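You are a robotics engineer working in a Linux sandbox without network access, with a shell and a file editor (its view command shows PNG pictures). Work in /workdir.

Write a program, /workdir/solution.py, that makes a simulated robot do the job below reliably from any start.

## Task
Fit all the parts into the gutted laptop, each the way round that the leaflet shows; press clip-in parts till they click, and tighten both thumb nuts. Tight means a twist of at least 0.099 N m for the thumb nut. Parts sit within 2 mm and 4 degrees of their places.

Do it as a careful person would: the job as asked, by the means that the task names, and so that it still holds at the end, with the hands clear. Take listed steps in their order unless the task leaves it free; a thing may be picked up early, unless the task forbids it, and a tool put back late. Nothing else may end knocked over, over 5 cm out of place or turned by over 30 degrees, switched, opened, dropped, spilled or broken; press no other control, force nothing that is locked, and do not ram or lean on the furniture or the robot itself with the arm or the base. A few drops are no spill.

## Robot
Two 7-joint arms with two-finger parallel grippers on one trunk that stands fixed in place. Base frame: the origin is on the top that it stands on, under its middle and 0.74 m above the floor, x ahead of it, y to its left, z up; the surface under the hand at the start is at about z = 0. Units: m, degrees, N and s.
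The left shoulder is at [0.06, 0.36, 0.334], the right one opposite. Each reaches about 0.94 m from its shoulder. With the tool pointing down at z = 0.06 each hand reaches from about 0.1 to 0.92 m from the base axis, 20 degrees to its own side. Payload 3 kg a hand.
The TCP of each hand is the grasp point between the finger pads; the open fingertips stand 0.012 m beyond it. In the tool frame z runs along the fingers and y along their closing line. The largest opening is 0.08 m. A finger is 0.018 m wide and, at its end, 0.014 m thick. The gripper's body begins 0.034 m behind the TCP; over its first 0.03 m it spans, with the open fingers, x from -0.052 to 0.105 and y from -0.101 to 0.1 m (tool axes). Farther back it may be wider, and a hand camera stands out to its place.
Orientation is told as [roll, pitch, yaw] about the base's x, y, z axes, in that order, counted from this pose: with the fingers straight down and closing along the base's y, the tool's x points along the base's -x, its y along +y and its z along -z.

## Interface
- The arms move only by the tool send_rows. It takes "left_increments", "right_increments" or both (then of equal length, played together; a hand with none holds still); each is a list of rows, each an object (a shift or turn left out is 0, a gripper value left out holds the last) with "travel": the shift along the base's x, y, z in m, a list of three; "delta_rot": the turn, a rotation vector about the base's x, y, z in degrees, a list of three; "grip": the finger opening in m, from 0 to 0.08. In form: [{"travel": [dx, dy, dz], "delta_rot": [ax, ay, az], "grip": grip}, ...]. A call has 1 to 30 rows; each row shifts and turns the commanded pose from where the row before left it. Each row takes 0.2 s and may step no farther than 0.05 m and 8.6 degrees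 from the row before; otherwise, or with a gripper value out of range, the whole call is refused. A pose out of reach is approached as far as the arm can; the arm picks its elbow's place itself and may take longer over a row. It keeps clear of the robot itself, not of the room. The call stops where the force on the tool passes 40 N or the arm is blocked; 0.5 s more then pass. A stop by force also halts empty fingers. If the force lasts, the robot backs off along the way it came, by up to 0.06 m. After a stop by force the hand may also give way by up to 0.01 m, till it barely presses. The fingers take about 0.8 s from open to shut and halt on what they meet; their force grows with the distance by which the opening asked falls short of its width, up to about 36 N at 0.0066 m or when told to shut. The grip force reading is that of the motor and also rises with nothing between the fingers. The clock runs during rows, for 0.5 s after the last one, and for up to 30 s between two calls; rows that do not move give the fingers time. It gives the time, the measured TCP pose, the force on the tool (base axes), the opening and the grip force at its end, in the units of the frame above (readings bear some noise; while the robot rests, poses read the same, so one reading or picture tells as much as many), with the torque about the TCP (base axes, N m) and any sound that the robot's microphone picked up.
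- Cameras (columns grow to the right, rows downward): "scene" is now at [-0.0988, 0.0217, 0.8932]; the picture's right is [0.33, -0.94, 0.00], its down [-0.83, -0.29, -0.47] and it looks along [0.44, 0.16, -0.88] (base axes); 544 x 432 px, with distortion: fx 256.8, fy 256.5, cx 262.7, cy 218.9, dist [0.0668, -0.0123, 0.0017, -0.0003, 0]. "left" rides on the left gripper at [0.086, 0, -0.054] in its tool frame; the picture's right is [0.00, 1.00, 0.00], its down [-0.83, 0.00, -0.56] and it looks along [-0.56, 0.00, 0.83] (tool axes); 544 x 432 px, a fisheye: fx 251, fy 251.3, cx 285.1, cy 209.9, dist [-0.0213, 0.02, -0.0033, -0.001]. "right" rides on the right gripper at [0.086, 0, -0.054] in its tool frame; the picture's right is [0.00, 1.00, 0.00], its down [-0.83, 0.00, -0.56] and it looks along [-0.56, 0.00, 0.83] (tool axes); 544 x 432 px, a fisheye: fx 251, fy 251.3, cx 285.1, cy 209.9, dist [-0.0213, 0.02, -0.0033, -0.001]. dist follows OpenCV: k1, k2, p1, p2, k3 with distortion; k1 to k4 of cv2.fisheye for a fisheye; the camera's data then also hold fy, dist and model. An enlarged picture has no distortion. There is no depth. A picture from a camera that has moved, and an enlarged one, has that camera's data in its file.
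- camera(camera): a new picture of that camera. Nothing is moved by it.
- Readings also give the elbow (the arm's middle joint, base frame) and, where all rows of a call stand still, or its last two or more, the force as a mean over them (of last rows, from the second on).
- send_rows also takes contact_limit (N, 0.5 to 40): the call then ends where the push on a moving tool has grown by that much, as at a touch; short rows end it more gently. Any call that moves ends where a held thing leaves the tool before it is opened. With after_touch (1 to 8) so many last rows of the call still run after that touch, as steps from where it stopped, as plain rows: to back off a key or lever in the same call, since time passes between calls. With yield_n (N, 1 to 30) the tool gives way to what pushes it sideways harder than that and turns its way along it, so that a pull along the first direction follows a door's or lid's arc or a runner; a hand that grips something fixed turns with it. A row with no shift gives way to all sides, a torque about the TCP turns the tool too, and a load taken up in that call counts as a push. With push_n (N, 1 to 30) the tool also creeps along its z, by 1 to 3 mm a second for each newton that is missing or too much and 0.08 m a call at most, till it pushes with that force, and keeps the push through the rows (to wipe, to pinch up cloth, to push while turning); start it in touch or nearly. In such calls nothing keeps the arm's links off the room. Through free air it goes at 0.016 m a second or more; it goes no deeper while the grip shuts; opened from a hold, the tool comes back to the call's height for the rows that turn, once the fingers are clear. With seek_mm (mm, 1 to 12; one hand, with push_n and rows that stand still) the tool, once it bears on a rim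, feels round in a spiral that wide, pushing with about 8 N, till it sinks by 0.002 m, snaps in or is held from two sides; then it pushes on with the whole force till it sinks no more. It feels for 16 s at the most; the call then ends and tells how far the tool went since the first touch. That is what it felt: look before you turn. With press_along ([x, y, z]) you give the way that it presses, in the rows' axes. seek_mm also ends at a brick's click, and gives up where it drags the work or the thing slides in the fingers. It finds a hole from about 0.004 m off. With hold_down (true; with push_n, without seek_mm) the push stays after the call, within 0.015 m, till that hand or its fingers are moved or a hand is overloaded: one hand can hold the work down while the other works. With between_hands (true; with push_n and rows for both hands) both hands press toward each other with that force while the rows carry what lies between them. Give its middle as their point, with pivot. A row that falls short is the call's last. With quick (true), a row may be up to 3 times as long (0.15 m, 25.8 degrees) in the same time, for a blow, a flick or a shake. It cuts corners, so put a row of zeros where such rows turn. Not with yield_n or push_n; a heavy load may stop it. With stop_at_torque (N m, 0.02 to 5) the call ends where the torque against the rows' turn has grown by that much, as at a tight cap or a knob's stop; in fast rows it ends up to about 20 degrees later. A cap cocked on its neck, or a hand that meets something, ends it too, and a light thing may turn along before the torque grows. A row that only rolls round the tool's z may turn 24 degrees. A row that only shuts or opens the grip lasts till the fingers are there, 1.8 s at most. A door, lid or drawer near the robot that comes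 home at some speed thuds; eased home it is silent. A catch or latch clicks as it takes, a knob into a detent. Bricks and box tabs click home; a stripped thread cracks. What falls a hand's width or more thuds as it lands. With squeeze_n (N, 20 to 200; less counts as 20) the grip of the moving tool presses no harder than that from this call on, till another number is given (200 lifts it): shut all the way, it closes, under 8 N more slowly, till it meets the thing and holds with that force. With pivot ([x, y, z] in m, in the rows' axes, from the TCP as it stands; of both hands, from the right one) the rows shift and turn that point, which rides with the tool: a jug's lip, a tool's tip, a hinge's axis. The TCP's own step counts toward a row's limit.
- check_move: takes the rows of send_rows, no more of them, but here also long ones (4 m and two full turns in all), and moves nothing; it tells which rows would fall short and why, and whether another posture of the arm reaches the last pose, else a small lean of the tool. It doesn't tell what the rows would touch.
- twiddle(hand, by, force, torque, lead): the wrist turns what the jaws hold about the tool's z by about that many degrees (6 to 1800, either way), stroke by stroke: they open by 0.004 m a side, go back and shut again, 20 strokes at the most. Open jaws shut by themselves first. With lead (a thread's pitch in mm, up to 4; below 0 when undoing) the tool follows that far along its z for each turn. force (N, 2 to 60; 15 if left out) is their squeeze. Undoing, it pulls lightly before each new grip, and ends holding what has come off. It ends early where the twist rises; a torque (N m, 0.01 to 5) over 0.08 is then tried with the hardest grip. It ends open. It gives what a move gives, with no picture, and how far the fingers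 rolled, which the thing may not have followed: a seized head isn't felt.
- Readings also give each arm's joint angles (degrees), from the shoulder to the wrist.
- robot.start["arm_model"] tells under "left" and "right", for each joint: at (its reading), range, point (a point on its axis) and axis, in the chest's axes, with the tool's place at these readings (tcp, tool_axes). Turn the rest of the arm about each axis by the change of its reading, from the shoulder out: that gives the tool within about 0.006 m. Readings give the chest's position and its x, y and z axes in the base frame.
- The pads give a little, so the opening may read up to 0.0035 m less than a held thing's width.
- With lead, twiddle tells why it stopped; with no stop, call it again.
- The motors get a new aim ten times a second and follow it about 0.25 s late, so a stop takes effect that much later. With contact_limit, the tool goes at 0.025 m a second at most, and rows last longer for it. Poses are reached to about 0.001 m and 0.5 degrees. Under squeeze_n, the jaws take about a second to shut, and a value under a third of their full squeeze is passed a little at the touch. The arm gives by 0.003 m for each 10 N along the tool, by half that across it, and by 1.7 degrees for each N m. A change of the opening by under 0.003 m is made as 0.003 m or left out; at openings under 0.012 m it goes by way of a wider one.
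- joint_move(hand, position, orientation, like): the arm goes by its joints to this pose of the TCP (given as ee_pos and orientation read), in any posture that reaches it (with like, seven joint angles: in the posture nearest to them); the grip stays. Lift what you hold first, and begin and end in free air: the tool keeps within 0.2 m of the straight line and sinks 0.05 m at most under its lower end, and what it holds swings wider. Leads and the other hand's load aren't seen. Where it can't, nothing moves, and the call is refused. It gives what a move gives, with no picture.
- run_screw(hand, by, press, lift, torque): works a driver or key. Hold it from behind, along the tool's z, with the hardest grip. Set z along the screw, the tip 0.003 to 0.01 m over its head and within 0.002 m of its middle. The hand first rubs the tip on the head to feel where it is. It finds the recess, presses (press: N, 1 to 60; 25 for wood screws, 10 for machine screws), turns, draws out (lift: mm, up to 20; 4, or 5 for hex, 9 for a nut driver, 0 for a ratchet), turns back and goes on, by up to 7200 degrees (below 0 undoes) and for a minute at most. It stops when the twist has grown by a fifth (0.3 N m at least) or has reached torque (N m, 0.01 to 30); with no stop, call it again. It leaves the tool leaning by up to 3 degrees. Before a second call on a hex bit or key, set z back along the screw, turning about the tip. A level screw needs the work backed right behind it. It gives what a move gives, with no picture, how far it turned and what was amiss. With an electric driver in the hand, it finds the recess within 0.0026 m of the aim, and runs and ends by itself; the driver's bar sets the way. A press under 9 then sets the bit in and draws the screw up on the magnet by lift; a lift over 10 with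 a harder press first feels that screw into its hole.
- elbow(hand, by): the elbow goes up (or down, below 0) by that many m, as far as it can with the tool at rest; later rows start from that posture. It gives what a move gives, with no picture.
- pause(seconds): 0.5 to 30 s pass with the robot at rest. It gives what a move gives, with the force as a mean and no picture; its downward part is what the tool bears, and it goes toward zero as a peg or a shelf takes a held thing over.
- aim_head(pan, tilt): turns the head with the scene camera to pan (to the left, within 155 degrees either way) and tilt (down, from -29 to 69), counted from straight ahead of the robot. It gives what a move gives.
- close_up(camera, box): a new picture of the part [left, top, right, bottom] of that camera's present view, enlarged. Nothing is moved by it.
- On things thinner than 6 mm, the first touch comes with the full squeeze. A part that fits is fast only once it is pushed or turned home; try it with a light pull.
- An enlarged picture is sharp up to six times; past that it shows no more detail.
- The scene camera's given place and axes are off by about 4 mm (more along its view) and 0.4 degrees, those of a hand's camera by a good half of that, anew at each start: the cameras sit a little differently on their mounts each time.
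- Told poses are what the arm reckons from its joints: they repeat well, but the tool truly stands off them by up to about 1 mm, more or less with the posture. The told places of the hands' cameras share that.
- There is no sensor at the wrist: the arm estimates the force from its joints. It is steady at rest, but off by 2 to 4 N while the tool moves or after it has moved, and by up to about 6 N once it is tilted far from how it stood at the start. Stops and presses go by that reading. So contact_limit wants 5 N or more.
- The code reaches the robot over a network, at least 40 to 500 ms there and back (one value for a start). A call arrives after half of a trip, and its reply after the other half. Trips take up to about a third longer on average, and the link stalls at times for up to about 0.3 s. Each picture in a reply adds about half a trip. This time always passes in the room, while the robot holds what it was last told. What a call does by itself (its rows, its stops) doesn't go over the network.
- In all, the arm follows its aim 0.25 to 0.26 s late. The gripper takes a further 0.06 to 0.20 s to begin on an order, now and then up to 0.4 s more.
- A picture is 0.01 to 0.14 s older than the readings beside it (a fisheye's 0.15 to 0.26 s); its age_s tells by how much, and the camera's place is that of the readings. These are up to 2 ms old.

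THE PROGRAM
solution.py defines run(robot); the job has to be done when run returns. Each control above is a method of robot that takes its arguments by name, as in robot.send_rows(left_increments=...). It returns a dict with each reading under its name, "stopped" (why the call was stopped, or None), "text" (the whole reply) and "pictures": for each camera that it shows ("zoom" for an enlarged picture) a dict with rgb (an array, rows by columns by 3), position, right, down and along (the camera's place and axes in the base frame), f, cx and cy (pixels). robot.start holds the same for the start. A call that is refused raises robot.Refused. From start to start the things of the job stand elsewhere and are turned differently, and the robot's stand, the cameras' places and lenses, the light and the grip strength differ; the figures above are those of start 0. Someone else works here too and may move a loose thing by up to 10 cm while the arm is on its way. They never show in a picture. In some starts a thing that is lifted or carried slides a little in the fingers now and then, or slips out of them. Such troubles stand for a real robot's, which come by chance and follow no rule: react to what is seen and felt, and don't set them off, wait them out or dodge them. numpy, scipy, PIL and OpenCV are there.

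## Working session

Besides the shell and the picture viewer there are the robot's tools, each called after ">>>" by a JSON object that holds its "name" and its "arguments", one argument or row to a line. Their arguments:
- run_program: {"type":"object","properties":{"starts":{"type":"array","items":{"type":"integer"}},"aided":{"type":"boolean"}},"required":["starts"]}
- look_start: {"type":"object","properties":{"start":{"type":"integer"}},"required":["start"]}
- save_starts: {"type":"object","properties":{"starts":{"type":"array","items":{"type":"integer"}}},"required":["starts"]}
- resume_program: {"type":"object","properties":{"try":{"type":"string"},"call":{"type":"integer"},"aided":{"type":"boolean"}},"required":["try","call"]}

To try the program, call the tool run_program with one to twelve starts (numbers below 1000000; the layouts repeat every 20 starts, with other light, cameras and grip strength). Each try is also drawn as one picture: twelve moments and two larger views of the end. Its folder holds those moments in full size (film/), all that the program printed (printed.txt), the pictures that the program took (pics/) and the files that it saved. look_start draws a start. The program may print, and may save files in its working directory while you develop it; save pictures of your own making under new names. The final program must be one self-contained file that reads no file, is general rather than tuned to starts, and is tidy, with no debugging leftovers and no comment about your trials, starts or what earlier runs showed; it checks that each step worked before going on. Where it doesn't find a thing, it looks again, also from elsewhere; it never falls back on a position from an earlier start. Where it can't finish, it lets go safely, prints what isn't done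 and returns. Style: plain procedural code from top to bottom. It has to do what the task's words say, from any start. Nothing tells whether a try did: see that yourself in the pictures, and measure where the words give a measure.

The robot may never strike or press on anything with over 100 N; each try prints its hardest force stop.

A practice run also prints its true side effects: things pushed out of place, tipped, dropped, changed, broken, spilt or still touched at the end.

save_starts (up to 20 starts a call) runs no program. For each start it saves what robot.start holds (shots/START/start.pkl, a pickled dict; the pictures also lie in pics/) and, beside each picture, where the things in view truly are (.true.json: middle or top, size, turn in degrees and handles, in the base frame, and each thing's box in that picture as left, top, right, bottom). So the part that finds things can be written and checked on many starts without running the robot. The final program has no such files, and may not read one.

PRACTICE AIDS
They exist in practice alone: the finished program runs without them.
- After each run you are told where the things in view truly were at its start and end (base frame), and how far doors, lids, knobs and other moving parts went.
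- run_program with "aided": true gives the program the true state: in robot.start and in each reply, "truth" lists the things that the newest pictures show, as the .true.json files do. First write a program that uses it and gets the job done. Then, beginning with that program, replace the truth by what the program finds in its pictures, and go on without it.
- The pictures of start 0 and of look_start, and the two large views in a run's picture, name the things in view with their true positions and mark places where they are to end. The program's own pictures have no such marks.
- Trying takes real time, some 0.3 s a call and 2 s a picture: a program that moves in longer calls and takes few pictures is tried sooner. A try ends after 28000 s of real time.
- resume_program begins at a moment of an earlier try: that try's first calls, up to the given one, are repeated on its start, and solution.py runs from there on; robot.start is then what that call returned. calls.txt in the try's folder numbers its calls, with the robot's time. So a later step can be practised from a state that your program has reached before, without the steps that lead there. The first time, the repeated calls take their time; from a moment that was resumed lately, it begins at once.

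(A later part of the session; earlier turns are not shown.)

>>> {"name": "run_program", "arguments": {
  "starts": [0,1,2,4,5,6,9,10,11,12,18,19]
}}

```text
start 0: the program ran to its end; ended at 2584 s after 1512 calls; force stops 0; side effects: none; picture: runs/061_start0/film.png
truly, at the start (base frame, m): gutted laptop middle [0.338, 0.308, 0.009], turned -85.0 degrees; main board middle [0.189, 0.72, 0.018], turned 116.0 degrees; heat sink middle [0.376, 0.605, 0.009], turned -77.0 degrees; cooling fan middle [0.371, 0.789, 0.005], turned -166.0 degrees; port board middle [0.431, -0.2, 0.005], turned 54.0 degrees; laptop speaker middle [0.427, -0.115, 0.005], turned -104.0 degrees; laptop speaker middle [0.459, -0.012, 0.005], turned -17.0 degrees; processor middle [0.27, -0.03, 0.015], turned -93.0 degrees; ram module middle [0.267, 0.044, 0.016], turned -93.0 degrees; ram module middle [0.329, 0.041, 0.016], turned -93.0 degrees; solid state stick middle [0.327, -0.057, 0.016], turned -93.0 degrees; wifi card middle [0.267, -0.09, 0.016], turned -93.0 degrees; coin cell middle [0.319, -0.129, 0.016], turned -93.0 degrees; thumb nut middle [0.195, -0.165, 0.005], turned 28.0 degrees; charging jack middle [0.451, 0.104, 0.006], turned 8.0 degrees; hinge cover middle [0.127, 0.151, 0.005], turned -150.0 degrees
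truly, at the end (base frame, m): gutted laptop middle [0.338, 0.309, 0.009], turned -85.0 degrees; main board middle [0.374, 0.279, 0.022], turned -85.0 degrees; heat sink middle [0.387, 0.399, 0.019], turned -85.0 degrees; cooling fan middle [0.381, 0.436, 0.015], turned -85.0 degrees; port board middle [0.32, 0.445, 0.017], turned -85.0 degrees; laptop speaker middle [0.255, 0.45, 0.015], turned 96.0 degrees; laptop speaker middle [0.28, 0.155, 0.015], turned -85.0 degrees; ram module middle [0.354, 0.24, 0.02], turned -85.0 degrees; ram module middle [0.403, 0.244, 0.02], turned -85.0 degrees; solid state stick middle [0.329, 0.332, 0.02], turned -85.0 degrees; wifi card middle [0.41, 0.193, 0.02], turned -85.0 degrees; coin cell middle [0.36, 0.189, 0.02], turned -70.0 degrees; charging jack middle [0.422, 0.157, 0.016], turned -84.0 degrees; hinge cover middle [0.447, 0.261, 0.015], turned 95.0 degrees; hinge cover middle [0.437, 0.374, 0.015], turned 95.0 degrees; slim hard disk middle [0.275, 0.218, 0.014], turned -85.0 degrees

start 1: the program ran to its end; ended at 2389 s after 1596 calls; force stops 0; side effects: none; picture: runs/061_start1/film.png
truly, at the start (base frame, m): gutted laptop middle [0.296, 0.153, 0.009], turned -93.0 degrees; main board middle [0.177, 0.535, 0.018], turned -169.0 degrees; heat sink middle [0.379, 0.459, 0.009], turned -79.0 degrees; cooling fan middle [0.319, 0.701, 0.005], turned -114.0 degrees; port board middle [0.524, -0.017, 0.005], turned 170.0 degrees; laptop speaker middle [0.555, -0.175, 0.005], turned -68.0 degrees; laptop speaker middle [0.359, -0.115, 0.005], turned 141.0 degrees; processor middle [0.145, -0.186, 0.015], turned -66.0 degrees; ram module middle [0.11, -0.121, 0.016], turned -66.0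 degrees; ram module middle [0.167, -0.096, 0.016], turned -66.0 degrees; solid state stick middle [0.208, -0.185, 0.016], turned -66.0 degrees; wifi card middle [0.169, -0.241, 0.016], turned -66.0 degrees; coin cell middle [0.233, -0.252, 0.016], turned -66.0 degrees; thumb nut middle [0.384, -0.172, 0.005], turned 27.0 degrees; thumb nut middle [0.446, -0.064, 0.005], turned -48.0 degrees; hinge cover middle [0.443, -0.186, 0.005], turned 112.0 degrees
truly, at the end (base frame, m): gutted laptop middle [0.294, 0.154, 0.009], turned -93.0 degrees; main board middle [0.327, 0.12, 0.022], turned -94.0 degrees; heat sink middle [0.357, 0.237, 0.019], turned -93.0 degrees; cooling fan middle [0.355, 0.273, 0.015], turned -93.0 degrees; port board middle [0.297, 0.291, 0.017], turned -94.0 degrees; laptop speaker middle [0.216, 0.01, 0.015], turned -93.0 degrees; laptop speaker middle [0.233, 0.306, 0.015], turned -93.0 degrees; ram module middle [0.35, 0.081, 0.02], turned -93.0 degrees; ram module middle [0.3, 0.084, 0.02], turned -94.0 degrees; solid state stick middle [0.29, 0.179, 0.02], turned -94.0 degrees; wifi card middle [0.349, 0.03, 0.02], turned -94.0 degrees; coin cell middle [0.299, 0.033, 0.02], turned -143.0 degrees; thumb nut middle [0.317, 0.189, 0.028], turned 96.0 degrees; thumb nut middle [0.377, 0.185, 0.028], turned -66.0 degrees; hinge cover middle [0.403, 0.205, 0.015], turned 87.0 degrees; hinge cover middle [0.396, 0.091, 0.015], turned -94.0 degrees
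6 coin cell has slid too far in fingers.; 10 thumb nut is not where it was.

start 2: the program ran to its end; ended at 2673 s after 1646 calls; force stops 1, the hardest at 40 N; side effects: none; picture: runs/061_start2/film.png
truly, at the start (base frame, m): gutted laptop middle [0.315, 0.211, 0.009], turned -88.0 degrees; main board middle [0.353, 0.708, 0.017], turned 1.0 degrees; heat sink middle [0.417, 0.508, 0.009], turned -125.0 degrees; port board middle [0.65, -0.04, 0.005], turned 178.0 degrees; laptop speaker middle [0.658, -0.126, 0.005], turned 117.0 degrees; laptop speaker middle [0.503, 0.012, 0.005], turned 105.0 degrees; processor middle [0.247, -0.118, 0.015], turned -91.0 degrees; ram module middle [0.243, -0.044, 0.016], turned -91.0 degrees; ram module middle [0.305, -0.046, 0.016], turned -91.0 degrees; solid state stick middle [0.305, -0.144, 0.016], turned -91.0 degrees; wifi card middle [0.246, -0.178, 0.016], turned -91.0 degrees; coin cell middle [0.299, -0.216, 0.016], turned -91.0 degrees; thumb nut middle [0.132, 0.273, 0.005], turned -169.0 degrees; thumb nut middle [0.513, 0.163, 0.005], turned -116.0 degrees; charging jack middle [0.18, -0.006, 0.006], turned 133.0 degrees; hinge cover middle [0.407, -0.112, 0.005], turned 74.0 degrees
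truly, at the end (base frame, m): gutted laptop middle [0.352, 0.216, 0.009], turned -89.0 degrees; main board middle [0.387, 0.185, 0.022], turned -89.0 degrees; heat sink middle [0.408, 0.304, 0.019], turned -88.0 degrees; cooling fan middle [0.403, 0.34, 0.015], turned -89.0 degrees; port board middle [0.343, 0.353, 0.017], turned -87.0 degrees; laptop speaker middle [0.286, 0.066, 0.015], turned -88.0 degrees; laptop speaker middle [0.279, 0.361, 0.015], turned 91.0 degrees; ram module middle [0.364, 0.146, 0.02], turned -89.0 degrees; ram module middle [0.414, 0.147, 0.02], turned -89.0 degrees; solid state stick middle [0.346, 0.24, 0.02], turned -89.0 degrees; wifi card middle [0.417, 0.096, 0.02], turned -89.0 degrees; coin cell middle [0.367, 0.095, 0.02], turned -89.0 degrees; thumb nut middle [0.371, 0.252, 0.028], turned -127.0 degrees; charging jack middle [0.428, 0.06, 0.016], turned -88.0 degrees; hinge cover middle [0.459, 0.161, 0.015], turned 91.0 degrees; hinge cover middle [0.456, 0.275, 0.015], turned 92.0 degrees

start 4: the program ran to its end; ended at 2945 s after 1716 calls; force stops 0; side effects: none; picture: runs/061_start4/film.png
truly, at the start (base frame, m): gutted laptop middle [0.311, 0.165, 0.009], turned -94.0 degrees; main board middle [0.307, 0.627, 0.014], turned -21.0 degrees; heat sink middle [0.41, 0.435, 0.009], turned -90.0 degrees; cooling fan middle [0.569, 0.655, 0.005], turned 179.0 degrees; port board middle [0.564, 0.02, 0.005], turned 19.0 degrees; laptop speaker middle [0.573, -0.117, 0.005], turned -97.0 degrees; laptop speaker middle [0.385, -0.123, 0.005], turned -72.0 degrees; processor middle [0.234, -0.148, 0.015], turned -94.0 degrees; ram module middle [0.233, -0.074, 0.016], turned -94.0 degrees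; ram module middle [0.294, -0.078, 0.016], turned -94.0 degrees; solid state stick middle [0.29, -0.176, 0.016], turned -94.0 degrees; wifi card middle [0.23, -0.208, 0.016], turned -94.0 degrees; coin cell middle [0.282, -0.248, 0.016], turned -94.0 degrees; thumb nut middle [0.348, -0.046, 0.005], turned -68.0 degrees; thumb nut middle [0.155, -0.176, 0.005], turned 170.0 degrees; charging jack middle [0.651, -0.182, 0.006], turned 57.0 degrees
truly, at the end (base frame, m): gutted laptop middle [0.309, 0.166, 0.009], turned -93.0 degrees; main board middle [0.341, 0.132, 0.022], turned -93.0 degrees; heat sink middle [0.372, 0.249, 0.019], turned -93.0 degrees; cooling fan middle [0.37, 0.285, 0.015], turned -93.0 degrees; port board middle [0.312, 0.303, 0.017], turned -94.0 degrees; laptop speaker middle [0.23, 0.022, 0.015], turned -93.0 degrees; laptop speaker middle [0.248, 0.318, 0.015], turned -93.0 degrees; ram module middle [0.315, 0.096, 0.02], turned -93.0 degrees; ram module middle [0.365, 0.093, 0.02], turned -93.0 degrees; solid state stick middle [0.305, 0.19, 0.02], turned -93.0 degrees; wifi card middle [0.364, 0.042, 0.02], turned -93.0 degrees; coin cell middle [0.314, 0.045, 0.02], turned -99.0 degrees; thumb nut middle [0.391, 0.197, 0.028], turned -86.0 degrees; charging jack middle [0.371, 0.004, 0.016], turned -93.0 degrees; hinge cover middle [0.41, 0.103, 0.015], turned -93.0 degrees; hinge cover middle [0.417, 0.217, 0.015], turned 86.0 degrees
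15 hard disk is not where it was.; 15 fingers met something on their way to hard disk. x4

start 5: the program ran to its end; ended at 2549 s after 1651 calls; force stops 0; side effects: none; picture: runs/061_start5/film.png
truly, at the start (base frame, m): gutted laptop middle [0.359, 0.304, 0.009], turned -89.0 degrees; main board middle [0.268, 0.786, 0.009], turned -8.0 degrees; heat sink middle [0.411, 0.62, 0.009], turned -107.0 degrees; cooling fan middle [0.449, 0.771, 0.005], turned 24.0 degrees; port board middle [0.503, -0.081, 0.005], turned 82.0 degrees; laptop speaker middle [0.569, 0.282, 0.005], turned -108.0 degrees; laptop speaker middle [0.459, -0.183, 0.005], turned 147.0 degrees; processor middle [0.251, -0.015, 0.015], turned -93.0 degrees; ram module middle [0.25, 0.06, 0.016], turned -93.0 degrees; ram module middle [0.312, 0.056, 0.016], turned -93.0 degrees; solid state stick middle [0.308, -0.042, 0.016], turned -93.0 degrees; wifi card middle [0.248, -0.074, 0.016], turned -93.0 degrees; coin cell middle [0.299, -0.114, 0.016], turned -93.0 degrees; thumb nut middle [0.171, 0.015, 0.005], turned -130.0 degrees; thumb nut middle [0.103, 0.054, 0.005], turned 43.0 degrees; charging jack middle [0.273, -0.175, 0.006], turned 55.0 degrees
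truly, at the end (base frame, m): gutted laptop middle [0.36, 0.304, 0.009], turned -89.0 degrees; main board middle [0.394, 0.273, 0.022], turned -89.0 degrees; heat sink middle [0.416, 0.391, 0.019], turned -89.0 degrees; cooling fan middle [0.412, 0.428, 0.015], turned -89.0 degrees; port board middle [0.352, 0.441, 0.017], turned -89.0 degrees; laptop speaker middle [0.292, 0.155, 0.015], turned 91.0 degrees; laptop speaker middle [0.288, 0.451, 0.015], turned 91.0 degrees; processor middle [0.41, 0.341, 0.019], turned -89.0 degrees; ram module middle [0.371, 0.235, 0.02], turned -89.0 degrees; ram module middle [0.421, 0.235, 0.02], turned -89.0 degrees; solid state stick middle [0.354, 0.329, 0.02], turned -89.0 degrees; wifi card middle [0.424, 0.184, 0.02], turned -89.0 degrees; coin cell middle [0.374, 0.184, 0.02], turned -88.0 degrees; thumb nut middle [0.38, 0.341, 0.028], turned -145.0 degrees; thumb nut middle [0.44, 0.342, 0.028], turned 118.0 degrees; charging jack middle [0.434, 0.147, 0.016], turned -89.0 degrees
10 thumb nut is not where it was.; 12 hinge cover is not where it was.

start 6: the program ran to its end; ended at 3004 s after 1735 calls; force stops 1, the hardest at 40 N; side effects: none; picture: runs/061_start6/film.png
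truly, at the start (base frame, m): gutted laptop middle [0.331, 0.196, 0.009], turned -90.0 degrees; main board middle [0.375, 0.692, 0.015], turned 93.0 degrees; heat sink middle [0.413, 0.459, 0.009], turned -99.0 degrees; cooling fan middle [0.4, 0.6, 0.005], turned -94.0 degrees; port board middle [0.532, -0.238, 0.005], turned -174.0 degrees; laptop speaker middle [0.42, -0.231, 0.005], turned -46.0 degrees; laptop speaker middle [0.646, -0.005, 0.005], turned 156.0 degrees; processor middle [0.266, -0.12, 0.015], turned -94.0 degrees; ram module middle [0.266, -0.046, 0.016], turned -94.0 degrees; ram module middle [0.327, -0.05, 0.016], turned -94.0 degrees; solid state stick middle [0.323, -0.148, 0.016], turned -94.0 degrees; wifi card middle [0.262, -0.18, 0.016], turned -94.0 degrees; coin cell middle [0.314, -0.22, 0.016], turned -94.0 degrees; thumb nut middle [0.574, 0.012, 0.005], turned -36.0 degrees; thumb nut middle [0.051, -0.222, 0.005], turned 71.0 degrees; charging jack middle [0.643, -0.085, 0.006], turned -124.0 degrees
truly, at the end (base frame, m): gutted laptop middle [0.329, 0.196, 0.009], turned -89.0 degrees; main board middle [0.364, 0.165, 0.022], turned -89.0 degrees; heat sink middle [0.386, 0.284, 0.019], turned -89.0 degrees; cooling fan middle [0.382, 0.32, 0.015], turned -89.0 degrees; port board middle [0.322, 0.333, 0.017], turned -90.0 degrees; laptop speaker middle [0.257, 0.343, 0.015], turned 91.0 degrees; laptop speaker middle [0.261, 0.047, 0.015], turned -89.0 degrees; processor middle [0.379, 0.233, 0.019], turned -89.0 degrees; ram module middle [0.34, 0.127, 0.02], turned -89.0 degrees; ram module middle [0.39, 0.127, 0.02], turned -89.0 degrees; solid state stick middle [0.323, 0.221, 0.02], turned -89.0 degrees; wifi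 card middle [0.393, 0.076, 0.02], turned -89.0 degrees; thumb nut middle [0.349, 0.233, 0.028], turned 5.0 degrees; charging jack middle [0.403, 0.039, 0.016], turned -89.0 degrees; hinge cover middle [0.435, 0.14, 0.015], turned 91.0 degrees; hinge cover middle [0.433, 0.254, 0.015], turned -89.0 degrees
0 left arm was stopped: stopped (left hand): held thing left t; 0 right arm was stopped: stopped (right hand): held thing left; 10 left hand was stopped: stopped in row 6 (left hand): held th; 10 right hand was stopped: stopped in row 1 (right hand): arm w; 11 thumb nut is not where it was. x2

start 9: the program ran to its end; ended at 2651 s after 1565 calls; force stops 2, the hardest at 40 N; side effects: none; picture: runs/061_start9/film.png
truly, at the start (base frame, m): gutted laptop middle [0.318, 0.51, 0.009], turned -89.0 degrees; main board middle [0.148, 0.834, 0.016], turned -16.0 degrees; heat sink middle [0.41, 0.814, 0.009], turned -100.0 degrees; cooling fan middle [0.227, 0.99, 0.005], turned -127.0 degrees; port board middle [0.524, 0.023, 0.005], turned -128.0 degrees; laptop speaker middle [0.489, 0.323, 0.005], turned -77.0 degrees; laptop speaker middle [0.367, -0.024, 0.005], turned 92.0 degrees; processor middle [0.228, 0.169, 0.015], turned -95.0 degrees; ram module middle [0.229, 0.243, 0.016], turned -95.0 degrees; ram module middle [0.29, 0.238, 0.016], turned -95.0 degrees; solid state stick middle [0.284, 0.14, 0.016], turned -95.0 degrees; wifi card middle [0.223, 0.109, 0.016], turned -95.0 degrees; coin cell middle [0.274, 0.069, 0.016], turned -95.0 degrees; thumb nut middle [0.083, 0.496, 0.005], turned 141.0 degrees; thumb nut middle [0.443, 0.152, 0.005], turned 83.0 degrees; charging jack middle [0.439, 0.212, 0.006],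 turned -140.0 degrees
truly, at the end (base frame, m): gutted laptop middle [0.356, 0.512, 0.009], turned -90.0 degrees; main board middle [0.39, 0.48, 0.022], turned -90.0 degrees; heat sink middle [0.412, 0.599, 0.019], turned -89.0 degrees; cooling fan middle [0.409, 0.635, 0.015], turned -90.0 degrees; port board middle [0.349, 0.649, 0.017], turned -90.0 degrees; laptop speaker middle [0.286, 0.363, 0.015], turned 90.0 degrees; laptop speaker middle [0.285, 0.659, 0.015], turned -90.0 degrees; processor middle [0.405, 0.548, 0.019], turned -89.0 degrees; ram module middle [0.366, 0.442, 0.02], turned -90.0 degrees; ram module middle [0.416, 0.442, 0.02], turned -90.0 degrees; solid state stick middle [0.35, 0.536, 0.02], turned -90.0 degrees; wifi card middle [0.419, 0.391, 0.02], turned -89.0 degrees; coin cell middle [0.369, 0.391, 0.02], turned 146.0 degrees; thumb nut middle [0.435, 0.548, 0.028], turned 40.0 degrees; thumb nut middle [0.375, 0.548, 0.028], turned 67.0 degrees; charging jack middle [0.429, 0.354, 0.016], turned -89.0 degrees
0 right hand has no clear way to its aim. x3; 5 ram module is not where it was.

start 10: the program ran to its end; ended at 3379 s after 1885 calls; force stops 0; side effects: none; picture: runs/061_start10/film.png
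truly, at the start (base frame, m): gutted laptop middle [0.289, 0.047, 0.009], turned -90.0 degrees; main board middle [0.291, 0.545, 0.016], turned -40.0 degrees; heat sink middle [0.351, 0.315, 0.009], turned -81.0 degrees; cooling fan middle [0.345, 0.482, 0.005], turned -81.0 degrees; port board middle [0.453, -0.299, 0.005], turned 17.0 degrees; laptop speaker middle [0.353, -0.449, 0.005], turned -113.0 degrees; laptop speaker middle [0.45, -0.199, 0.005], turned 46.0 degrees; processor middle [0.204, -0.274, 0.015], turned -88.0 degrees; ram module middle [0.195, -0.2, 0.016], turned -88.0 degrees; ram module middle [0.257, -0.198, 0.016], turned -88.0 degrees; solid state stick middle [0.263, -0.295, 0.016], turned -88.0 degrees; wifi card middle [0.207, -0.334, 0.016], turned -88.0 degrees; coin cell middle [0.262, -0.368, 0.016], turned -88.0 degrees; charging jack middle [0.134, -0.081, 0.006], turned -49.0 degrees; hinge cover middle [0.074, -0.219, 0.005], turned -47.0 degrees; hinge cover middle [0.015, -0.093, 0.005], turned -140.0 degrees
truly, at the end (base frame, m): gutted laptop middle [0.287, 0.047, 0.009], turned -89.0 degrees; main board middle [0.322, 0.015, 0.022], turned -89.0 degrees; heat sink middle [0.344, 0.133, 0.019], turned -90.0 degrees; cooling fan middle [0.34, 0.17, 0.015], turned -89.0 degrees; port board middle [0.28, 0.184, 0.017], turned -90.0 degrees; laptop speaker middle [0.216, 0.194, 0.015], turned -89.0 degrees; laptop speaker middle [0.218, -0.101, 0.015], turned 90.0 degrees; ram module middle [0.298, -0.023, 0.02], turned -89.0 degrees; ram module middle [0.348, -0.022, 0.02], turned -90.0 degrees; solid state stick middle [0.281, 0.071, 0.02], turned -89.0 degrees; wifi card middle [0.351, -0.073, 0.02], turned -90.0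 degrees; coin cell middle [0.301, -0.074, 0.02], turned -119.0 degrees; charging jack middle [0.361, -0.11, 0.016], turned -89.0 degrees; hinge cover middle [0.391, 0.105, 0.015], turned -90.0 degrees; hinge cover middle [-0.004, -0.101, 0.005], turned -141.0 degrees; slim hard disk middle [0.218, -0.039, 0.014], turned -89.0 degrees
FAILED 13 hinge cover
7 cooling fan is not where it was.; 13 left hand has no clear way to its aim. x3; 13 right hand has no clear way to its aim. x2; 13 fingers did not close on hinge cover.; 13 hinge cover is not where it was.

start 11: the program ran to its end; ended at 2508 s after 1580 calls; force stops 0; side effects: none; picture: runs/061_start11/film.png
truly, at the start (base frame, m): gutted laptop middle [0.335, 0.31, 0.009], turned -90.0 degrees; main board middle [0.202, 0.652, 0.018], turned 3.0 degrees; heat sink middle [0.423, 0.573, 0.009], turned -83.0 degrees; cooling fan middle [0.449, 0.794, 0.005], turned 94.0 degrees; port board middle [0.096, 0.172, 0.005], turned -97.0 degrees; laptop speaker middle [0.593, -0.04, 0.005], turned 76.0 degrees; laptop speaker middle [0.385, -0.147, 0.005], turned 75.0 degrees; processor middle [0.247, -0.039, 0.015], turned -87.0 degrees; ram module middle [0.237, 0.034, 0.016], turned -87.0 degrees; ram module middle [0.299, 0.038, 0.016], turned -87.0 degrees; solid state stick middle [0.307, -0.06, 0.016], turned -87.0 degrees; wifi card middle [0.251, -0.099, 0.016], turned -87.0 degrees; coin cell middle [0.307, -0.132, 0.016], turned -87.0 degrees; thumb nut middle [0.19, 0.289, 0.005], turned 145.0 degrees; charging jack middle [0.45, 0.04, 0.006], turned 113.0 degrees; hinge cover middle [0.622, 0.086, 0.005], turned 177.0 degrees
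truly, at the end (base frame, m): gutted laptop middle [0.335, 0.311, 0.009], turned -90.0 degrees; main board middle [0.369, 0.279, 0.022], turned -90.0 degrees; heat sink middle [0.392, 0.397, 0.019], turned -90.0 degrees; cooling fan middle [0.389, 0.434, 0.015], turned -90.0 degrees; port board middle [0.329, 0.448, 0.017], turned -90.0 degrees; laptop speaker middle [0.266, 0.162, 0.015], turned 90.0 degrees; laptop speaker middle [0.265, 0.458, 0.015], turned -90.0 degrees; processor middle [0.385, 0.347, 0.019], turned -90.0 degrees; ram module middle [0.345, 0.241, 0.02], turned -90.0 degrees; ram module middle [0.395, 0.241, 0.02], turned -90.0 degrees; solid state stick middle [0.329, 0.335, 0.02], turned -90.0 degrees; wifi card middle [0.397, 0.19, 0.02], turned -90.0 degrees; thumb nut middle [0.415, 0.347, 0.028], turned 41.0 degrees; charging jack middle [0.408, 0.153, 0.016], turned -90.0 degrees; hinge cover middle [0.44, 0.368, 0.015], turned 90.0 degrees; hinge cover middle [0.441, 0.254, 0.015], turned 90.0 degrees

start 12: the program ran to its end; ended at 2330 s after 1571 calls; force stops 0; side effects: none; picture: runs/061_start12/film.png
truly, at the start (base frame, m): gutted laptop middle [0.346, 0.073, 0.009], turned -92.0 degrees; main board middle [0.367, 0.551, 0.015], turned -81.0 degrees; heat sink middle [0.405, 0.342, 0.009], turned -90.0 degrees; cooling fan middle [0.407, 0.461, 0.005], turned -86.0 degrees; port board middle [0.376, -0.249, 0.005], turned -109.0 degrees; laptop speaker middle [0.631, -0.024, 0.005], turned 178.0 degrees; laptop speaker middle [0.517, -0.058, 0.005], turned 101.0 degrees; processor middle [0.244, -0.274, 0.015], turned -91.0 degrees; ram module middle [0.239, -0.2, 0.016], turned -91.0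 degrees; ram module middle [0.301, -0.201, 0.016], turned -91.0 degrees; solid state stick middle [0.301, -0.299, 0.016], turned -91.0 degrees; wifi card middle [0.242, -0.334, 0.016], turned -91.0 degrees; coin cell middle [0.295, -0.371, 0.016], turned -91.0 degrees; thumb nut middle [0.516, 0.0, 0.005], turned -167.0 degrees; charging jack middle [0.178, -0.274, 0.006], turned -15.0 degrees; hinge cover middle [0.294, -0.444, 0.005], turned 147.0 degrees
truly, at the end (base frame, m): gutted laptop middle [0.344, 0.073, 0.009], turned -92.0 degrees; main board middle [0.377, 0.04, 0.022], turned -92.0 degrees; heat sink middle [0.404, 0.157, 0.019], turned -92.0 degrees; cooling fan middle [0.401, 0.194, 0.015], turned -92.0 degrees; port board middle [0.342, 0.21, 0.017], turned -92.0 degrees; laptop speaker middle [0.278, 0.222, 0.015], turned -92.0 degrees; laptop speaker middle [0.27, -0.073, 0.014], turned 88.0 degrees; ram module middle [0.352, 0.002, 0.02], turned -92.0 degrees; ram module middle [0.402, 0.001, 0.02], turned -92.0 degrees; solid state stick middle [0.339, 0.097, 0.02], turned -92.0 degrees; wifi card middle [0.403, -0.05, 0.02], turned -92.0 degrees; coin cell middle [0.353, -0.049, 0.02], turned -91.0 degrees; thumb nut middle [0.425, 0.106, 0.028], turned 174.0 degrees; hinge cover middle [0.45, 0.127, 0.015], turned 88.0 degrees; hinge cover middle [0.447, 0.013, 0.015], turned -92.0 degrees; slim hard disk middle [0.271, -0.01, 0.014], turned -92.0 degrees
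8 port board is not where it was.

start 18: the program ran to its end; ended at 2563 s after 1620 calls; force stops 0; side effects: none; picture: runs/061_start18/film.png
truly, at the start (base frame, m): gutted laptop middle [0.285, 0.26, 0.009], turned -90.0 degrees; main board middle [0.263, 0.683, 0.019], turned 176.0 degrees; heat sink middle [0.357, 0.537, 0.009], turned -95.0 degrees; cooling fan middle [0.355, 0.683, 0.005], turned -144.0 degrees; port board middle [0.328, 0.034, 0.005], turned -119.0 degrees; laptop speaker middle [0.566, 0.005, 0.005], turned 147.0 degrees; laptop speaker middle [0.114, -0.101, 0.005], turned 88.0 degrees; processor middle [0.201, -0.054, 0.015], turned -89.0 degrees; ram module middle [0.194, 0.02, 0.016], turned -89.0 degrees; ram module middle [0.256, 0.021, 0.016], turned -89.0 degrees; solid state stick middle [0.259, -0.077, 0.016], turned -89.0 degrees; wifi card middle [0.201, -0.114, 0.016], turned -89.0 degrees; coin cell middle [0.256, -0.149, 0.016], turned -89.0 degrees; thumb nut middle [0.336, -0.214, 0.005], turned 76.0 degrees; thumb nut middle [0.381, -0.139, 0.005], turned -61.0 degrees; charging jack middle [0.457, -0.193, 0.006], turned 25.0 degrees
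truly, at the end (base frame, m): gutted laptop middle [0.284, 0.261, 0.009], turned -90.0 degrees; main board middle [0.318, 0.229, 0.022], turned -90.0 degrees; heat sink middle [0.341, 0.348, 0.019], turned -90.0 degrees; cooling fan middle [0.338, 0.383, 0.015], turned -90.0 degrees; port board middle [0.278, 0.398, 0.017], turned -90.0 degrees; laptop speaker middle [0.214, 0.409, 0.015], turned -91.0 degrees; laptop speaker middle [0.213, 0.113, 0.015], turned -90.0 degrees; ram module middle [0.294, 0.191, 0.02], turned -90.0 degrees; ram module middle [0.344, 0.191, 0.02], turned -90.0 degrees; solid state stick middle [0.278, 0.285, 0.02], turned -90.0 degrees; wifi card middle [0.346, 0.14, 0.02], turned -90.0 degrees; coin cell middle [0.296, 0.14, 0.02], turned -90.0 degrees; thumb nut middle [0.304, 0.297, 0.028], turned 10.0 degrees; charging jack middle [0.356, 0.103, 0.016], turned -92.0 degrees; hinge cover middle [0.389, 0.318, 0.015], turned -90.0 degrees; hinge cover middle [0.389, 0.204, 0.015], turned -90.0 degrees
7 cooling fan has slipped out.; 13 right hand has no clear way to its aim.; 13 hinge cover has slid too far in fingers.; 13 hinge cover is not where it was.

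start 19: the program ran to its end; ended at 2512 s after 1522 calls; force stops 0; side effects: none; picture: runs/061_start19/film.png
truly, at the start (base frame, m): gutted laptop middle [0.317, 0.313, 0.009], turned -87.0 degrees; main board middle [0.369, 0.779, 0.016], turned -81.0 degrees; heat sink middle [0.41, 0.585, 0.009], turned -90.0 degrees; cooling fan middle [0.379, 0.709, 0.005], turned -85.0 degrees; port board middle [0.523, -0.006, 0.005], turned 98.0 degrees; laptop speaker middle [0.448, -0.124, 0.005], turned 98.0 degrees; laptop speaker middle [0.652, 0.039, 0.005], turned 109.0 degrees; processor middle [0.249, -0.012, 0.015], turned -90.0 degrees; ram module middle [0.243, 0.062, 0.016], turned -90.0 degrees; ram module middle [0.305, 0.062, 0.016], turned -90.0 degrees; solid state stick middle [0.307, -0.036, 0.016], turned -90.0 degrees; wifi card middle [0.249, -0.072, 0.016], turned -90.0 degrees; coin cell middle [0.303, -0.108, 0.016], turned -90.0 degrees; thumb nut middle [0.593, 0.147, 0.005], turned 99.0 degrees; thumb nut middle [0.48, 0.418, 0.005], turned 172.0 degrees; charging jack middle [0.46, -0.045, 0.006], turned -100.0 degrees
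truly, at the end (base frame, m): gutted laptop middle [0.354, 0.313, 0.009], turned -89.0 degrees; main board middle [0.389, 0.281, 0.022], turned -89.0 degrees; heat sink middle [0.41, 0.399, 0.019], turned -89.0 degrees; cooling fan middle [0.407, 0.436, 0.015], turned -89.0 degrees; port board middle [0.346, 0.45, 0.017], turned -88.0 degrees; laptop speaker middle [0.282, 0.459, 0.015], turned -89.0 degrees; laptop speaker middle [0.286, 0.163, 0.015], turned -89.0 degrees; processor middle [0.404, 0.349, 0.019], turned -89.0 degrees; ram module middle [0.365, 0.242, 0.02], turned -89.0 degrees; ram module middle [0.415, 0.243, 0.02], turned -89.0 degrees; solid state stick middle [0.348, 0.336, 0.02], turned -89.0 degrees; wifi card middle [0.418, 0.192, 0.02], turned -89.0 degrees; coin cell middle [0.368, 0.191, 0.02], turned -90.0 degrees; thumb nut middle [0.374, 0.348, 0.028], turned 175.0 degrees; thumb nut middle [0.434, 0.349, 0.028], turned 176.0 degrees; charging jack middle [0.428, 0.155, 0.016], turned -89.0 degrees
10 thumb nut is not where it was.
```

```bash
cd /workdir; cp -r src src_061; cat src/10_base.py src/30_arms.py
```

```text
"""Refit the gutted laptop: find each part with the hand cameras, set it in its place, press it home, tighten the nuts.

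A pose is a 4 x 4 matrix in metres. A model is a list of upright prisms, written in millimetres in the thing's own
frame. The laptop's frame has x to the right and y toward the hinges; each part has the same axes once it is fitted.
"""
import heapq
import itertools

import cv2
import numpy as np
from numpy.linalg import inv, norm
from scipy.optimize import least_squares
from scipy.spatial.transform import Rotation

MM = 0.001
DEGREE = np.pi / 180
HANDS = ("left", "right")
TIP = 0.0127        # the fingertips beyond the tool's point


class Trouble(Exception):
    """A step did not work as it should."""


# ---------------------------------------------------------------- poses

def frame(position=(0, 0, 0), axes=np.eye(3)):
    pose = np.eye(4)
    pose[:3, :3], pose[:3, 3] = axes, position
    return pose


def turn(x=0.0, y=0.0, z=0.0):
    return Rotation.from_euler("xyz", [x, y, z], degrees=True).as_matrix()


def flat(x, y, z, yaw=0.0):
    return frame((x, y, z), turn(z=yaw))


def upright(x, y, z, yaw, lean=0.0):
    """The tool with its fingers down, leaning about its closing line."""
    return frame((x, y, z), turn(y=lean + 180, z=yaw))


def tips_at(x, y, z, yaw, lean=0.0):
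    """The tool with the lowest edge of its fingertips at a point."""
    return upright(x, y, z, yaw, lean) @ frame((0.009 * np.sign(lean), 0, -TIP))


def raised(pose, by):
    return frame((0, 0, by)) @ pose


def at_height(pose, height):
    return raised(pose, height - pose[2, 3])


def backed(pose, height):
    """The tool drawn back along its fingers to a height."""
    return pose @ frame((0, 0, (height - pose[2, 3]) / pose[2, 2]))


def nudge(step):
    return frame(step[:3], Rotation.from_rotvec(step[3:]).as_matrix())


def difference(pose):
    return np.r_[pose[:3, 3], Rotation.from_matrix(pose[:3, :3]).as_rotvec()]


def carry(pose, points):
    return np.asarray(points) @ pose[:3, :3].T + pose[:3, 3]


def heading(pose):
    """The yaw of a thing or of the tool, in degrees."""
    return np.degrees(np.arctan2(-pose[0, 1], pose[1, 1]))


def apart(a, b):
    return norm(a[:2, 3] - b[:2, 3])


def doubt(across, up, tilt, yaw):
    """The covariance of a pose, from millimetres and degrees."""
    return np.diag(np.r_[across * MM, across * MM, up * MM, tilt * DEGREE, tilt * DEGREE, yaw * DEGREE] ** 2)


# ---------------------------------------------------------------- the arms and the room about them

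now = {}        # the latest readings
arms = {}       # for each hand: its joints, its camera, what it holds
sounds = []     # what was heard in each move
room = {}       # the table's edges, the leaflet's pose, the pictures of the whole table
dice = np.random.default_rng(1)

CRUISE = 0.07           # the tool's height over all that lies on the table
OVER_ALL = 0.36         # the tool's height over the leaflet, too
KEPT_CLEAR = 0.02       # the robot keeps so far from itself
REST = np.array([0, -45, 0, 110, 0, 115, -45.0])    # the arm drawn up over its own foot
TUCKED = (-65, 0, 145, 0, 100)                      # its middle joints when it has to get round the head's pole
PLAIN, FLIPPED = (0, 20, -20), (140, 152, 120)      # how far the wrist swings round the tool; flipped, it gets nearer
SLACK = np.array([0.15 * MM] * 3 + [0.35 * DEGREE] * 2 + [0.25 * DEGREE])       # less than this, the joints stick
HAND_BALLS = np.array([
    *((0, y, -0.061, 0.032) for y in (-0.072, -0.036, 0, 0.036, 0.072)), (0.093, 0, -0.066, 0.019),
    (0.06, 0, -0.08, 0.024), *((-0.031, y, -0.052, 0.023) for y in (-0.012, 0.012)),
    (0, -0.03, 0, 0.01), (0, 0.03, 0, 0.01),
    (0, 0, -0.12, 0.051), (0.03, 0, -0.125, 0.046), (0, 0, -0.18, 0.05), (0, 0, -0.25, 0.055)])


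def learn_arms(start):
    chest = frame(start["chest position"], np.array(start["chest axes"]).T)
    for hand in HANDS:
        model = start["arm_model"][hand]
        axes = np.array(model["axis"]) @ chest[:3, :3].T
        tool = frame(model["tcp"], Rotation.from_matrix(np.array(model["tool_axes"]).T).as_matrix())
        arms[hand] = {"at": np.array(model["at"]), "range": np.array(model["range"]), "tool": chest @ tool,
                      "points": carry(chest, model["point"]), "axes": axes / norm(axes, axis=1)[:, None],
                      "lens": start["pictures"][hand], "mount": np.eye(4), "level": 0.0,
                      "true": False, "load": None, "parked": False, "trail": [], "ceiling": CRUISE}
        arms[hand]["resting"] = balls(hand, REST)


def other(hand):
    return HANDS[hand == "left"]


def tool_pose(hand):
    return frame(now[hand + "_ee_pos"], turn(*now[hand + "_orientation"]) @ turn(y=180))


def posture(hand):
    return np.array(now[hand + "_joint angles"])


def bearing_of(hand, point):
    x, y = point[:2] - arms[hand]["points"][0, :2]
    return np.degrees(np.arctan2(y, x))


def chain(hand, joints):
    """A point on each joint, each joint's axis, and the tool's pose."""
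    arm = arms[hand]
    turns = Rotation.from_rotvec(arm["axes"] * (joints - arm["at"])[:, None], degrees=True).as_matrix()
    axes, shift, points, ways = np.eye(3), np.zeros(3), np.empty((7, 3)), np.empty((7, 3))
    for k, point in enumerate(arm["points"]):
        points[k], ways[k] = axes @ point + shift, axes @ arm["axes"][k]
        axes = axes @ turns[k]
        shift = points[k] - axes @ point
    return points, ways, frame(shift, axes) @ arm["tool"]


def solve(hand, pose, joints):
    """The joint angles near the given ones that reach the pose, with the last joint left as it is."""
    joints, (low, high) = np.array(joints, float), arms[hand]["range"].T
    for _ in range(20):
        points, ways, tool = chain(hand, joints)
        miss = np.r_[pose[:3, 3] - tool[:3, 3], 0.3 * difference(pose @ inv(tool))[3:]]
        if norm(miss) < 0.3 * MM:
            return joints if (joints > low + 2).all() and (joints < high - 2).all() and joints[3] > 45 else None
        slope = np.c_[np.cross(ways, tool[:3, 3] - points), 0.3 * ways].T[:, :6]
        step = np.degrees(np.linalg.solve(slope.T @ slope + (1e-5 + 0.02 * miss @ miss) * np.eye(6), slope.T @ miss))
        joints[:6] += step * min(1, 25 / np.abs(step).max())
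    return None


def balls(hand, joints):
    """Balls (x, y, z, radius) that cover the arm: the foot and shoulder first, the hand and its load last."""
    (_, shoulder, upper, elbow, wrist, _, _), ways, tool = chain(hand, joints)
    links = [*((shoulder * (1, 1, s), 0.0855) for s in (0.12, 0.23, 0.35)), (shoulder * (1, 1, 0.65), 0.075),
             *((shoulder + s * ways[1], 0.075) for s in (-0.055, 0.055)), ((shoulder + upper) / 2, 0.07),
             *((elbow + s * ways[3], 0.075) for s in (-0.045, 0.045)), (wrist - 0.3 * ways[4] * mirror(hand), 0.07),
             *((wrist - s * ways[4] * mirror(hand), 0.085) for s in (0.1, 0.2)),
             *((wrist + s * ways[5], 0.062) for s in (-0.06, 0.06))]
    own = HAND_BALLS if arms[hand]["load"] is None else np.vstack([HAND_BALLS, arms[hand]["load"]["balls"]])
    return np.vstack([[(*centre, radius) for centre, radius in links], np.c_[carry(tool, own[:, :3]), own[:, 3]]])


def mirror(hand):
    return np.sign(arms[hand]["axes"][0, 2])


def outside(*gaps):
    """The distance from a body, given the distances from its faces."""
    return norm(np.maximum(gaps, 0), axis=0) + np.minimum(np.max(gaps, axis=0), 0)


def room_gap(points):
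    """How far each point is from the walls, the bench, the head on its leaning pole, the arms' heels, the leaflet."""
    (x, y, z), foot = points.T, arms["left"]["points"][0]
    gaps = [room["back"] - x, room["left"] - y, y - room["right"], outside(x - room["front"] + 0.14, z - 0.25),
            np.hypot(x + 0.2 * z - 0.005, y) - 0.035, outside(np.hypot(x + 0.15, y) - 0.14, 0.8 - z),
            outside(np.hypot(x, y) - 0.058, z - 0.042),
            outside(np.abs(x - foot[0] + 0.075) - 0.08, np.abs(np.abs(y) - foot[1]) - 0.09, z - 0.06),
            outside(np.abs(x + 0.026) - 0.098, np.abs(y) - 0.029, np.abs(z - 0.096) - 0.013)]
    if "leaflet" in room:
        along, behind, _ = carry(inv(room["leaflet"]), points).T
        gaps.append(outside(np.abs(along) - LEAFLET / 2 - 2 * MM, np.maximum(0.485 * z - 0.875 * behind - 0.006, z - 0.28)))
    else:
        gaps.append(outside(0.35 - x, z - 0.3))
    return np.min(gaps, axis=0)


def between(some, others):
    return (norm(some[:, None, :3] - others[:, :3], axis=2) - some[:, None, 3] - others[:, 3]).min()


def clearance(hand, joints, beside):
    """The least gap between the arm and the room, its own foot and shoulder, or the balls beside it."""
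    own = balls(hand, joints)
    fold = 175 - joints[3] - 20 * max(0, np.sin(mirror(hand) * joints[4] * DEGREE))
    near = (room_gap(own[6:, :3]) - own[6:, 3]).min()
    own[6:14 + len(HAND_BALLS), 3] += KEPT_CLEAR
    return min(near, between(own[12:], own[:3]), between(own[12:], own[3:6]) + 0.008, between(own[6:], beside), 0.005 * fold)


def hand_gap(pose, opening=0.04):
    """The least gap between the hand and the room or the space that the robot keeps clear about the arms' feet."""
    fingers = [(x, side * (opening / 2 + y), TIP - 0.004, 0.004) for x in (-0.005, 0.005) for y in (0.004, 0.01)
               for side in (1, -1)]
    own, feet = np.vstack([HAND_BALLS, fingers]), np.vstack([arms[hand]["resting"][:3] for hand in HANDS])
    own[:, :3] = carry(pose, own[:, :3])
    return min((room_gap(own[:, :3]) - own[:, 3]).min(), between(own, feet) - KEPT_CLEAR)


def postures(hand, pose, *then, swings=PLAIN + FLIPPED, spare=-2 * MM):
    """The postures, the plainest first, that reach the pose and go on to the next while the other arm rests."""
    x, y, _ = pose[:3, 3] - arms[hand]["points"][0]
    bearing, side, (low, high) = np.degrees(np.arctan2(y, x)), mirror(hand), arms[hand]["range"][6]
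    way = [pose]
    for stop in then:
        way += [way[-1] @ nudge(difference(inv(way[-1]) @ stop) / 2), stop]
    if np.hypot(x, y) > 0.9 or any(hand_gap(stop) < spare for stop in way[::-1]):
        return
    for swing in swings:
        roll, out = (side * (bearing - heading(pose) + swing) - low) % 360 + low, swing / 140
        if low + 8 < roll < high - 8 and (swing in PLAIN or np.hypot(x, y) < 0.36):
            found = [[side * (bearing + 10 * out), 10, -15 * side * out, 140 + 18 * abs(out), -147 * side * out,
                      30 - 38 * abs(out), roll]]
            for stop in way:
                found.append(solve(hand, stop, found[-1]))
                if found[-1] is None or clearance(hand, found[-1], arms[other(hand)]["resting"]) < spare:
                    break
            else:
                yield found[1]


def odd_postures(hand, pose, then):
    """Any postures that reach the pose and go on to the next, from random beginnings: (their clearance, joints)."""
    beside, bearing = arms[other(hand)]["resting"], mirror(hand) * bearing_of(hand, pose[:3, 3])
    for first, second, wrist, roll in dice.uniform((-160, -30, -160, -200), (160, 30, 160, 110), (80, 4)):
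        joints = solve(hand, pose, [first, second, (bearing - first + 180) % 360 - 180, 160, wrist, 10, roll])
        later = None if joints is None else solve(hand, then, joints)
        if later is not None:
            yield min(clearance(hand, joints, beside), clearance(hand, later, beside)), joints


def underside(hand, joints):
    own = balls(hand, joints)[12:]
    return (own[:, 2] - own[:, 3]).min()


def leg(hand, start, end, beside, least, splits=3):
    """The postures that lead from one to another without sinking, swinging up or leaving less room, or None."""
    first, middle, last = (chain(hand, joints)[2] for joints in (start, (start + end) / 2, end))
    sag = (first[2, 3] + last[2, 3]) / 2 - middle[2, 3]
    if splits and abs(end[4] - start[4]) < 60 and abs(sag) > (0.008 if min(first[2, 3], last[2, 3]) < 0.15 else 0.015):
        level = solve(hand, raised(middle, sag), (start + end) / 2)
        if level is not None:
            half = leg(hand, start, level, beside, least, splits - 1)
            rest = half and leg(hand, level, end, beside, least, splits - 1)
            return rest and half + rest
    lowest = min(0.04, underside(hand, start), underside(hand, end)) - 3 * MM
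    for share in np.linspace(1, 0, int(np.abs(end - start).max() / 4) + 2)[:-1]:
        joints = start + share * (end - start)
        if underside(hand, joints) < lowest or clearance(hand, joints, beside) < least:
            return None
    return [end]


def route(hand, start, goal, beside):
    """The shortest way found to a posture: straight, or by way of postures that are drawn in or raised."""
    least = min(0.0, clearance(hand, start, beside) - MM, clearance(hand, goal, beside) - MM)
    straight = leg(hand, start, goal, beside, least)
    if straight:
        return straight
    stops, foot = [(start, 0), (goal, 0)], arms[hand]["points"][0]
    for end in (start, goal):
        tool = chain(hand, end)[2]
        own = bearing_of(hand, tool[:3, 3])
        for height, share in itertools.product({max(tool[2, 3], z) for z in (CRUISE, 0.15, OVER_ALL + 0.03)}, (1, 0.5)):
            place = foot[:2] + 0.36 * np.array([np.cos(share * own * DEGREE), np.sin(share * own * DEGREE)])
            found = [solve(hand, upright(*place, height, share * own - mirror(hand) * roll),
                           [mirror(hand) * share * own, 10, 0, 140, 0, 30, roll]) for roll in (start[6], goal[6])]
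            lifted = solve(hand, at_height(tool, height), end)
            found += [] if lifted is None else [lifted * (share, 1, 1, 1, 1, 1, 1)]
            stops += [(joints, 20 + 400 * height) for joints in found if joints is not None]
        stops += [(np.r_[first, TUCKED, roll], 200) for first in (0, end[0], mirror(hand) * own) for roll in (end[6], -180)]
    stops[2:] = [stop for stop in stops[2:] if clearance(hand, stop[0], beside) > 0]
    queue, ways = [(0.0, 0, 0)], {}
    while queue:
        cost, to, since = heapq.heappop(queue)
        way = None if to in ways else leg(hand, stops[since][0], stops[to][0], beside, least) if to else []
        if way is not None:
            ways[to] = ways.get(since, []) + way
            if to == 1:
                return ways[to]
            for k, (joints, toll) in enumerate(stops):
                heapq.heappush(queue, (cost + toll + norm(joints - stops[to][0]), k, to))
    return None


def winding_route(hand, goal):
    """A way from rest into a narrow place, or None: two trees of random steps grow till they meet."""
    beside, (low, high) = arms[other(hand)]["resting"], arms[hand]["range"].T
    trees = [[REST]], [[goal]]

    def grow(tree, target, most):
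        way = tree[norm(np.array([branch[-1] for branch in tree]) - target, axis=1).argmin()]
        count = int(norm(target - way[-1]) / 5) + 1
        for joints in np.linspace(way[-1], target, count + 1)[1:most + 1]:
            x, _, z = chain(hand, joints)[2][:3, 3]
            if x < -0.2 or z > 0.7 or underside(hand, joints) < 0.025 or clearance(hand, joints, beside) < 3 * MM:
                return False
            tree.append(way + [joints])
        return True

    for k in range(3000):
        one, two = trees[k % 2], trees[1 - k % 2]
        size = len(one)
        grow(one, np.clip(one[dice.integers(size)][-1] + dice.normal(0, 25, 7), low + 4, high - 4), 8)
        if len(one) > size and grow(two, one[-1][-1], 999):
            stops, way = trees[0][-1] + trees[1][-1][-2::-1], [REST]
            while stops:
                far = max(n for n, stop in enumerate(stops) if n == 0 or leg(hand, way[-1], stop, beside, 3 * MM, 0))
                way, stops = way + [stops[far]], stops[far + 1:]
            return way[1:]
    return None


def has_way(hand, *poses):
    return any(route(hand, REST, joints, arms[other(hand)]["resting"]) for joints in postures(hand, *poses))


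# ---------------------------------------------------------------- moves

def send(robot, hand, rows, **options):
    now.update(robot.send_rows(**{hand + "_increments": rows}, **options))
    arms[hand]["parked"] = False
    sounds.append(str(now.pop("heard", "")))
    return now["stopped"]


def rows_to(hand, pose, pace=0.03):
    tool = tool_pose(hand)
    shift, spin = pose[:3, 3] - tool[:3, 3], np.degrees(difference(pose @ inv(tool))[3:])
    count = min(28, int(max(norm(shift) / pace, norm(spin) / 7)) + 1)
    return [{"travel": (shift / count).tolist(), "delta_rot": (spin / count).tolist()}] * count


def glide(robot, hand, pose, pace=0.03):
    """Move the tool in a straight line through free air."""
    for _ in range(3):
        if send(robot, hand, rows_to(hand, pose, pace) + [{}]):
            raise Trouble(f"the {hand} hand was stopped: {now['stopped']}")
        if norm(tool_pose(hand)[:3, 3] - pose[:3, 3]) < 3 * MM:
            return
    raise Trouble(f"the {hand} hand fell short of its aim")


def lower(robot, hand, pose, step=2.5 * MM, steer=True):
    """Lower the tool in small steps, held to the pose's line, till it is there or is held up; give the height left."""
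    asked = tool_pose(hand)[2, 3]
    while True:
        tool = tool_pose(hand)
        left, lag = tool[2, 3] - pose[2, 3], tool[2, 3] - asked
        if lag > 2.5 * MM:
            send(robot, hand, [{"travel": [0, 0, (lag - 0.5 * MM) / 2]}] * 2)
        if left < 0.25 * MM or lag > 2.5 * MM:
            return left
        down = max(min(left, step), 0.5 * MM)
        asked -= down
        miss = steer * np.r_[pose[:2, 3] - tool[:2, 3], 0, difference(pose @ inv(tool))[3:]]
        miss *= 0.8 * (np.abs(miss) > SLACK)
        aim = frame(tool[:3, 3] + miss[:3] - (0, 0, down), nudge(miss)[:3, :3] @ tool[:3, :3])
        if send(robot, hand, rows_to(hand, aim, MM) + [{}]):
            return tool_pose(hand)[2, 3] - pose[2, 3]


def force(hand):
    return np.array(now[hand + "_contact_force"])


def snapped(since):
    return any("snap" in sound or "click" in sound for sound in sounds[since:])


def push(robot, hand, rest, most, since):
    """Bear down bit by bit, easing any load from the side, till something has snapped or the force is reached."""
    start = tool_pose(hand)[2, 3]
    while not snapped(since) and start - tool_pose(hand)[2, 3] < 6 * MM:
        load = force(hand) - rest
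        step = np.r_[0.07 * MM * load[:2], -np.clip((most - load[2]) * 0.3, 0.5, 1.6) * MM]
        if load[2] > most or send(robot, hand, [{"travel": (step / 2).tolist()}] * 2 + [{}] * 2):
            break
    level, load = tool_pose(hand)[2, 3], force(hand)[2] - rest[2]
    send(robot, hand, [{"travel": [0, 0, 0.1 * MM * max(load, 0) + MM]}] * 3)
    return level


def grip(robot, hand, opening):
    send(robot, hand, [{"grip": float(np.clip(opening, 0, 0.08))}, {}])
    return now[hand + "_finger_gap"]


def swing(robot, hand, joints, pose=None, splits=3):
    """Go to a posture by the joints, in shorter steps where the robot refuses the whole; tell whether it went."""
    pose = chain(hand, joints)[2] if pose is None else pose
    angles = Rotation.from_matrix(pose[:3, :3] @ turn(y=180)).as_euler("xyz", degrees=True)
    before = posture(hand)
    try:
        now.update(robot.joint_move(hand=hand, position=pose[:3, 3].tolist(), orientation=angles.tolist(),
                                    like=joints.tolist()))
    except robot.Refused:
        return splits > 0 and swing(robot, hand, (before + joints) / 2, None, splits - 1) \
            and swing(robot, hand, joints, pose, splits - 1)
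    arms[hand].update(parked=False, trail=arms[hand]["trail"][-30:] + [before], ceiling=CRUISE)
    if now["stopped"]:
        raise Trouble(f"the {hand} arm was stopped: {now['stopped']}")
    return True


def rise(robot, hand):
    if tool_pose(hand)[2, 3] < arms[hand]["ceiling"] - 5 * MM:
        glide(robot, hand, backed(tool_pose(hand), arms[hand]["ceiling"]), pace=0.015)


def follow(robot, hand, joints, pose=None):
    way = route(hand, posture(hand), joints, balls(other(hand), posture(other(hand))))
    return way and all(swing(robot, hand, stop) for stop in way[:-1]) and swing(robot, hand, joints, pose)


def park(robot, hand):
    """Draw the arm up over its foot, going back the way it came as far as need be."""
    if not arms[hand]["parked"]:
        rise(robot, hand)
        trail = arms[hand]["trail"]
        while not follow(robot, hand, REST):
            if not trail:
                raise Trouble(f"the {hand} arm cannot get out of the way")
            swing(robot, hand, trail.pop())
        arms[hand].update(parked=True, trail=[])


def wind_in(robot, hand, way):
    """Follow a winding way into a narrow place, where the tool then has to keep low."""
    for each in HANDS:
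        park(robot, each)
    if not all(swing(robot, hand, joints) for joints in way):
        raise Trouble(f"the {hand} hand does not get into the narrow place")
    arms[hand]["ceiling"] = tool_pose(hand)[2, 3]


def go(robot, hand, poses, *then):
    """Go to the first of these poses to which there is a clear way, in a posture that can go on to the next."""
    park(robot, other(hand))
    rise(robot, hand)
    for afresh in (False, True):
        goals = ((pose, joints) for swings, pose in itertools.product((PLAIN, FLIPPED), poses)
                 for joints in postures(hand, pose, *then, swings=swings))
        for pose, joints in itertools.islice(goals, 3 if afresh else 20):
            if afresh and route(hand, REST, joints, arms[other(hand)]["resting"]):
                park(robot, hand)
            if follow(robot, hand, joints, pose):
                return pose
    raise Trouble(f"the {hand} hand has no clear way to its aim")
```

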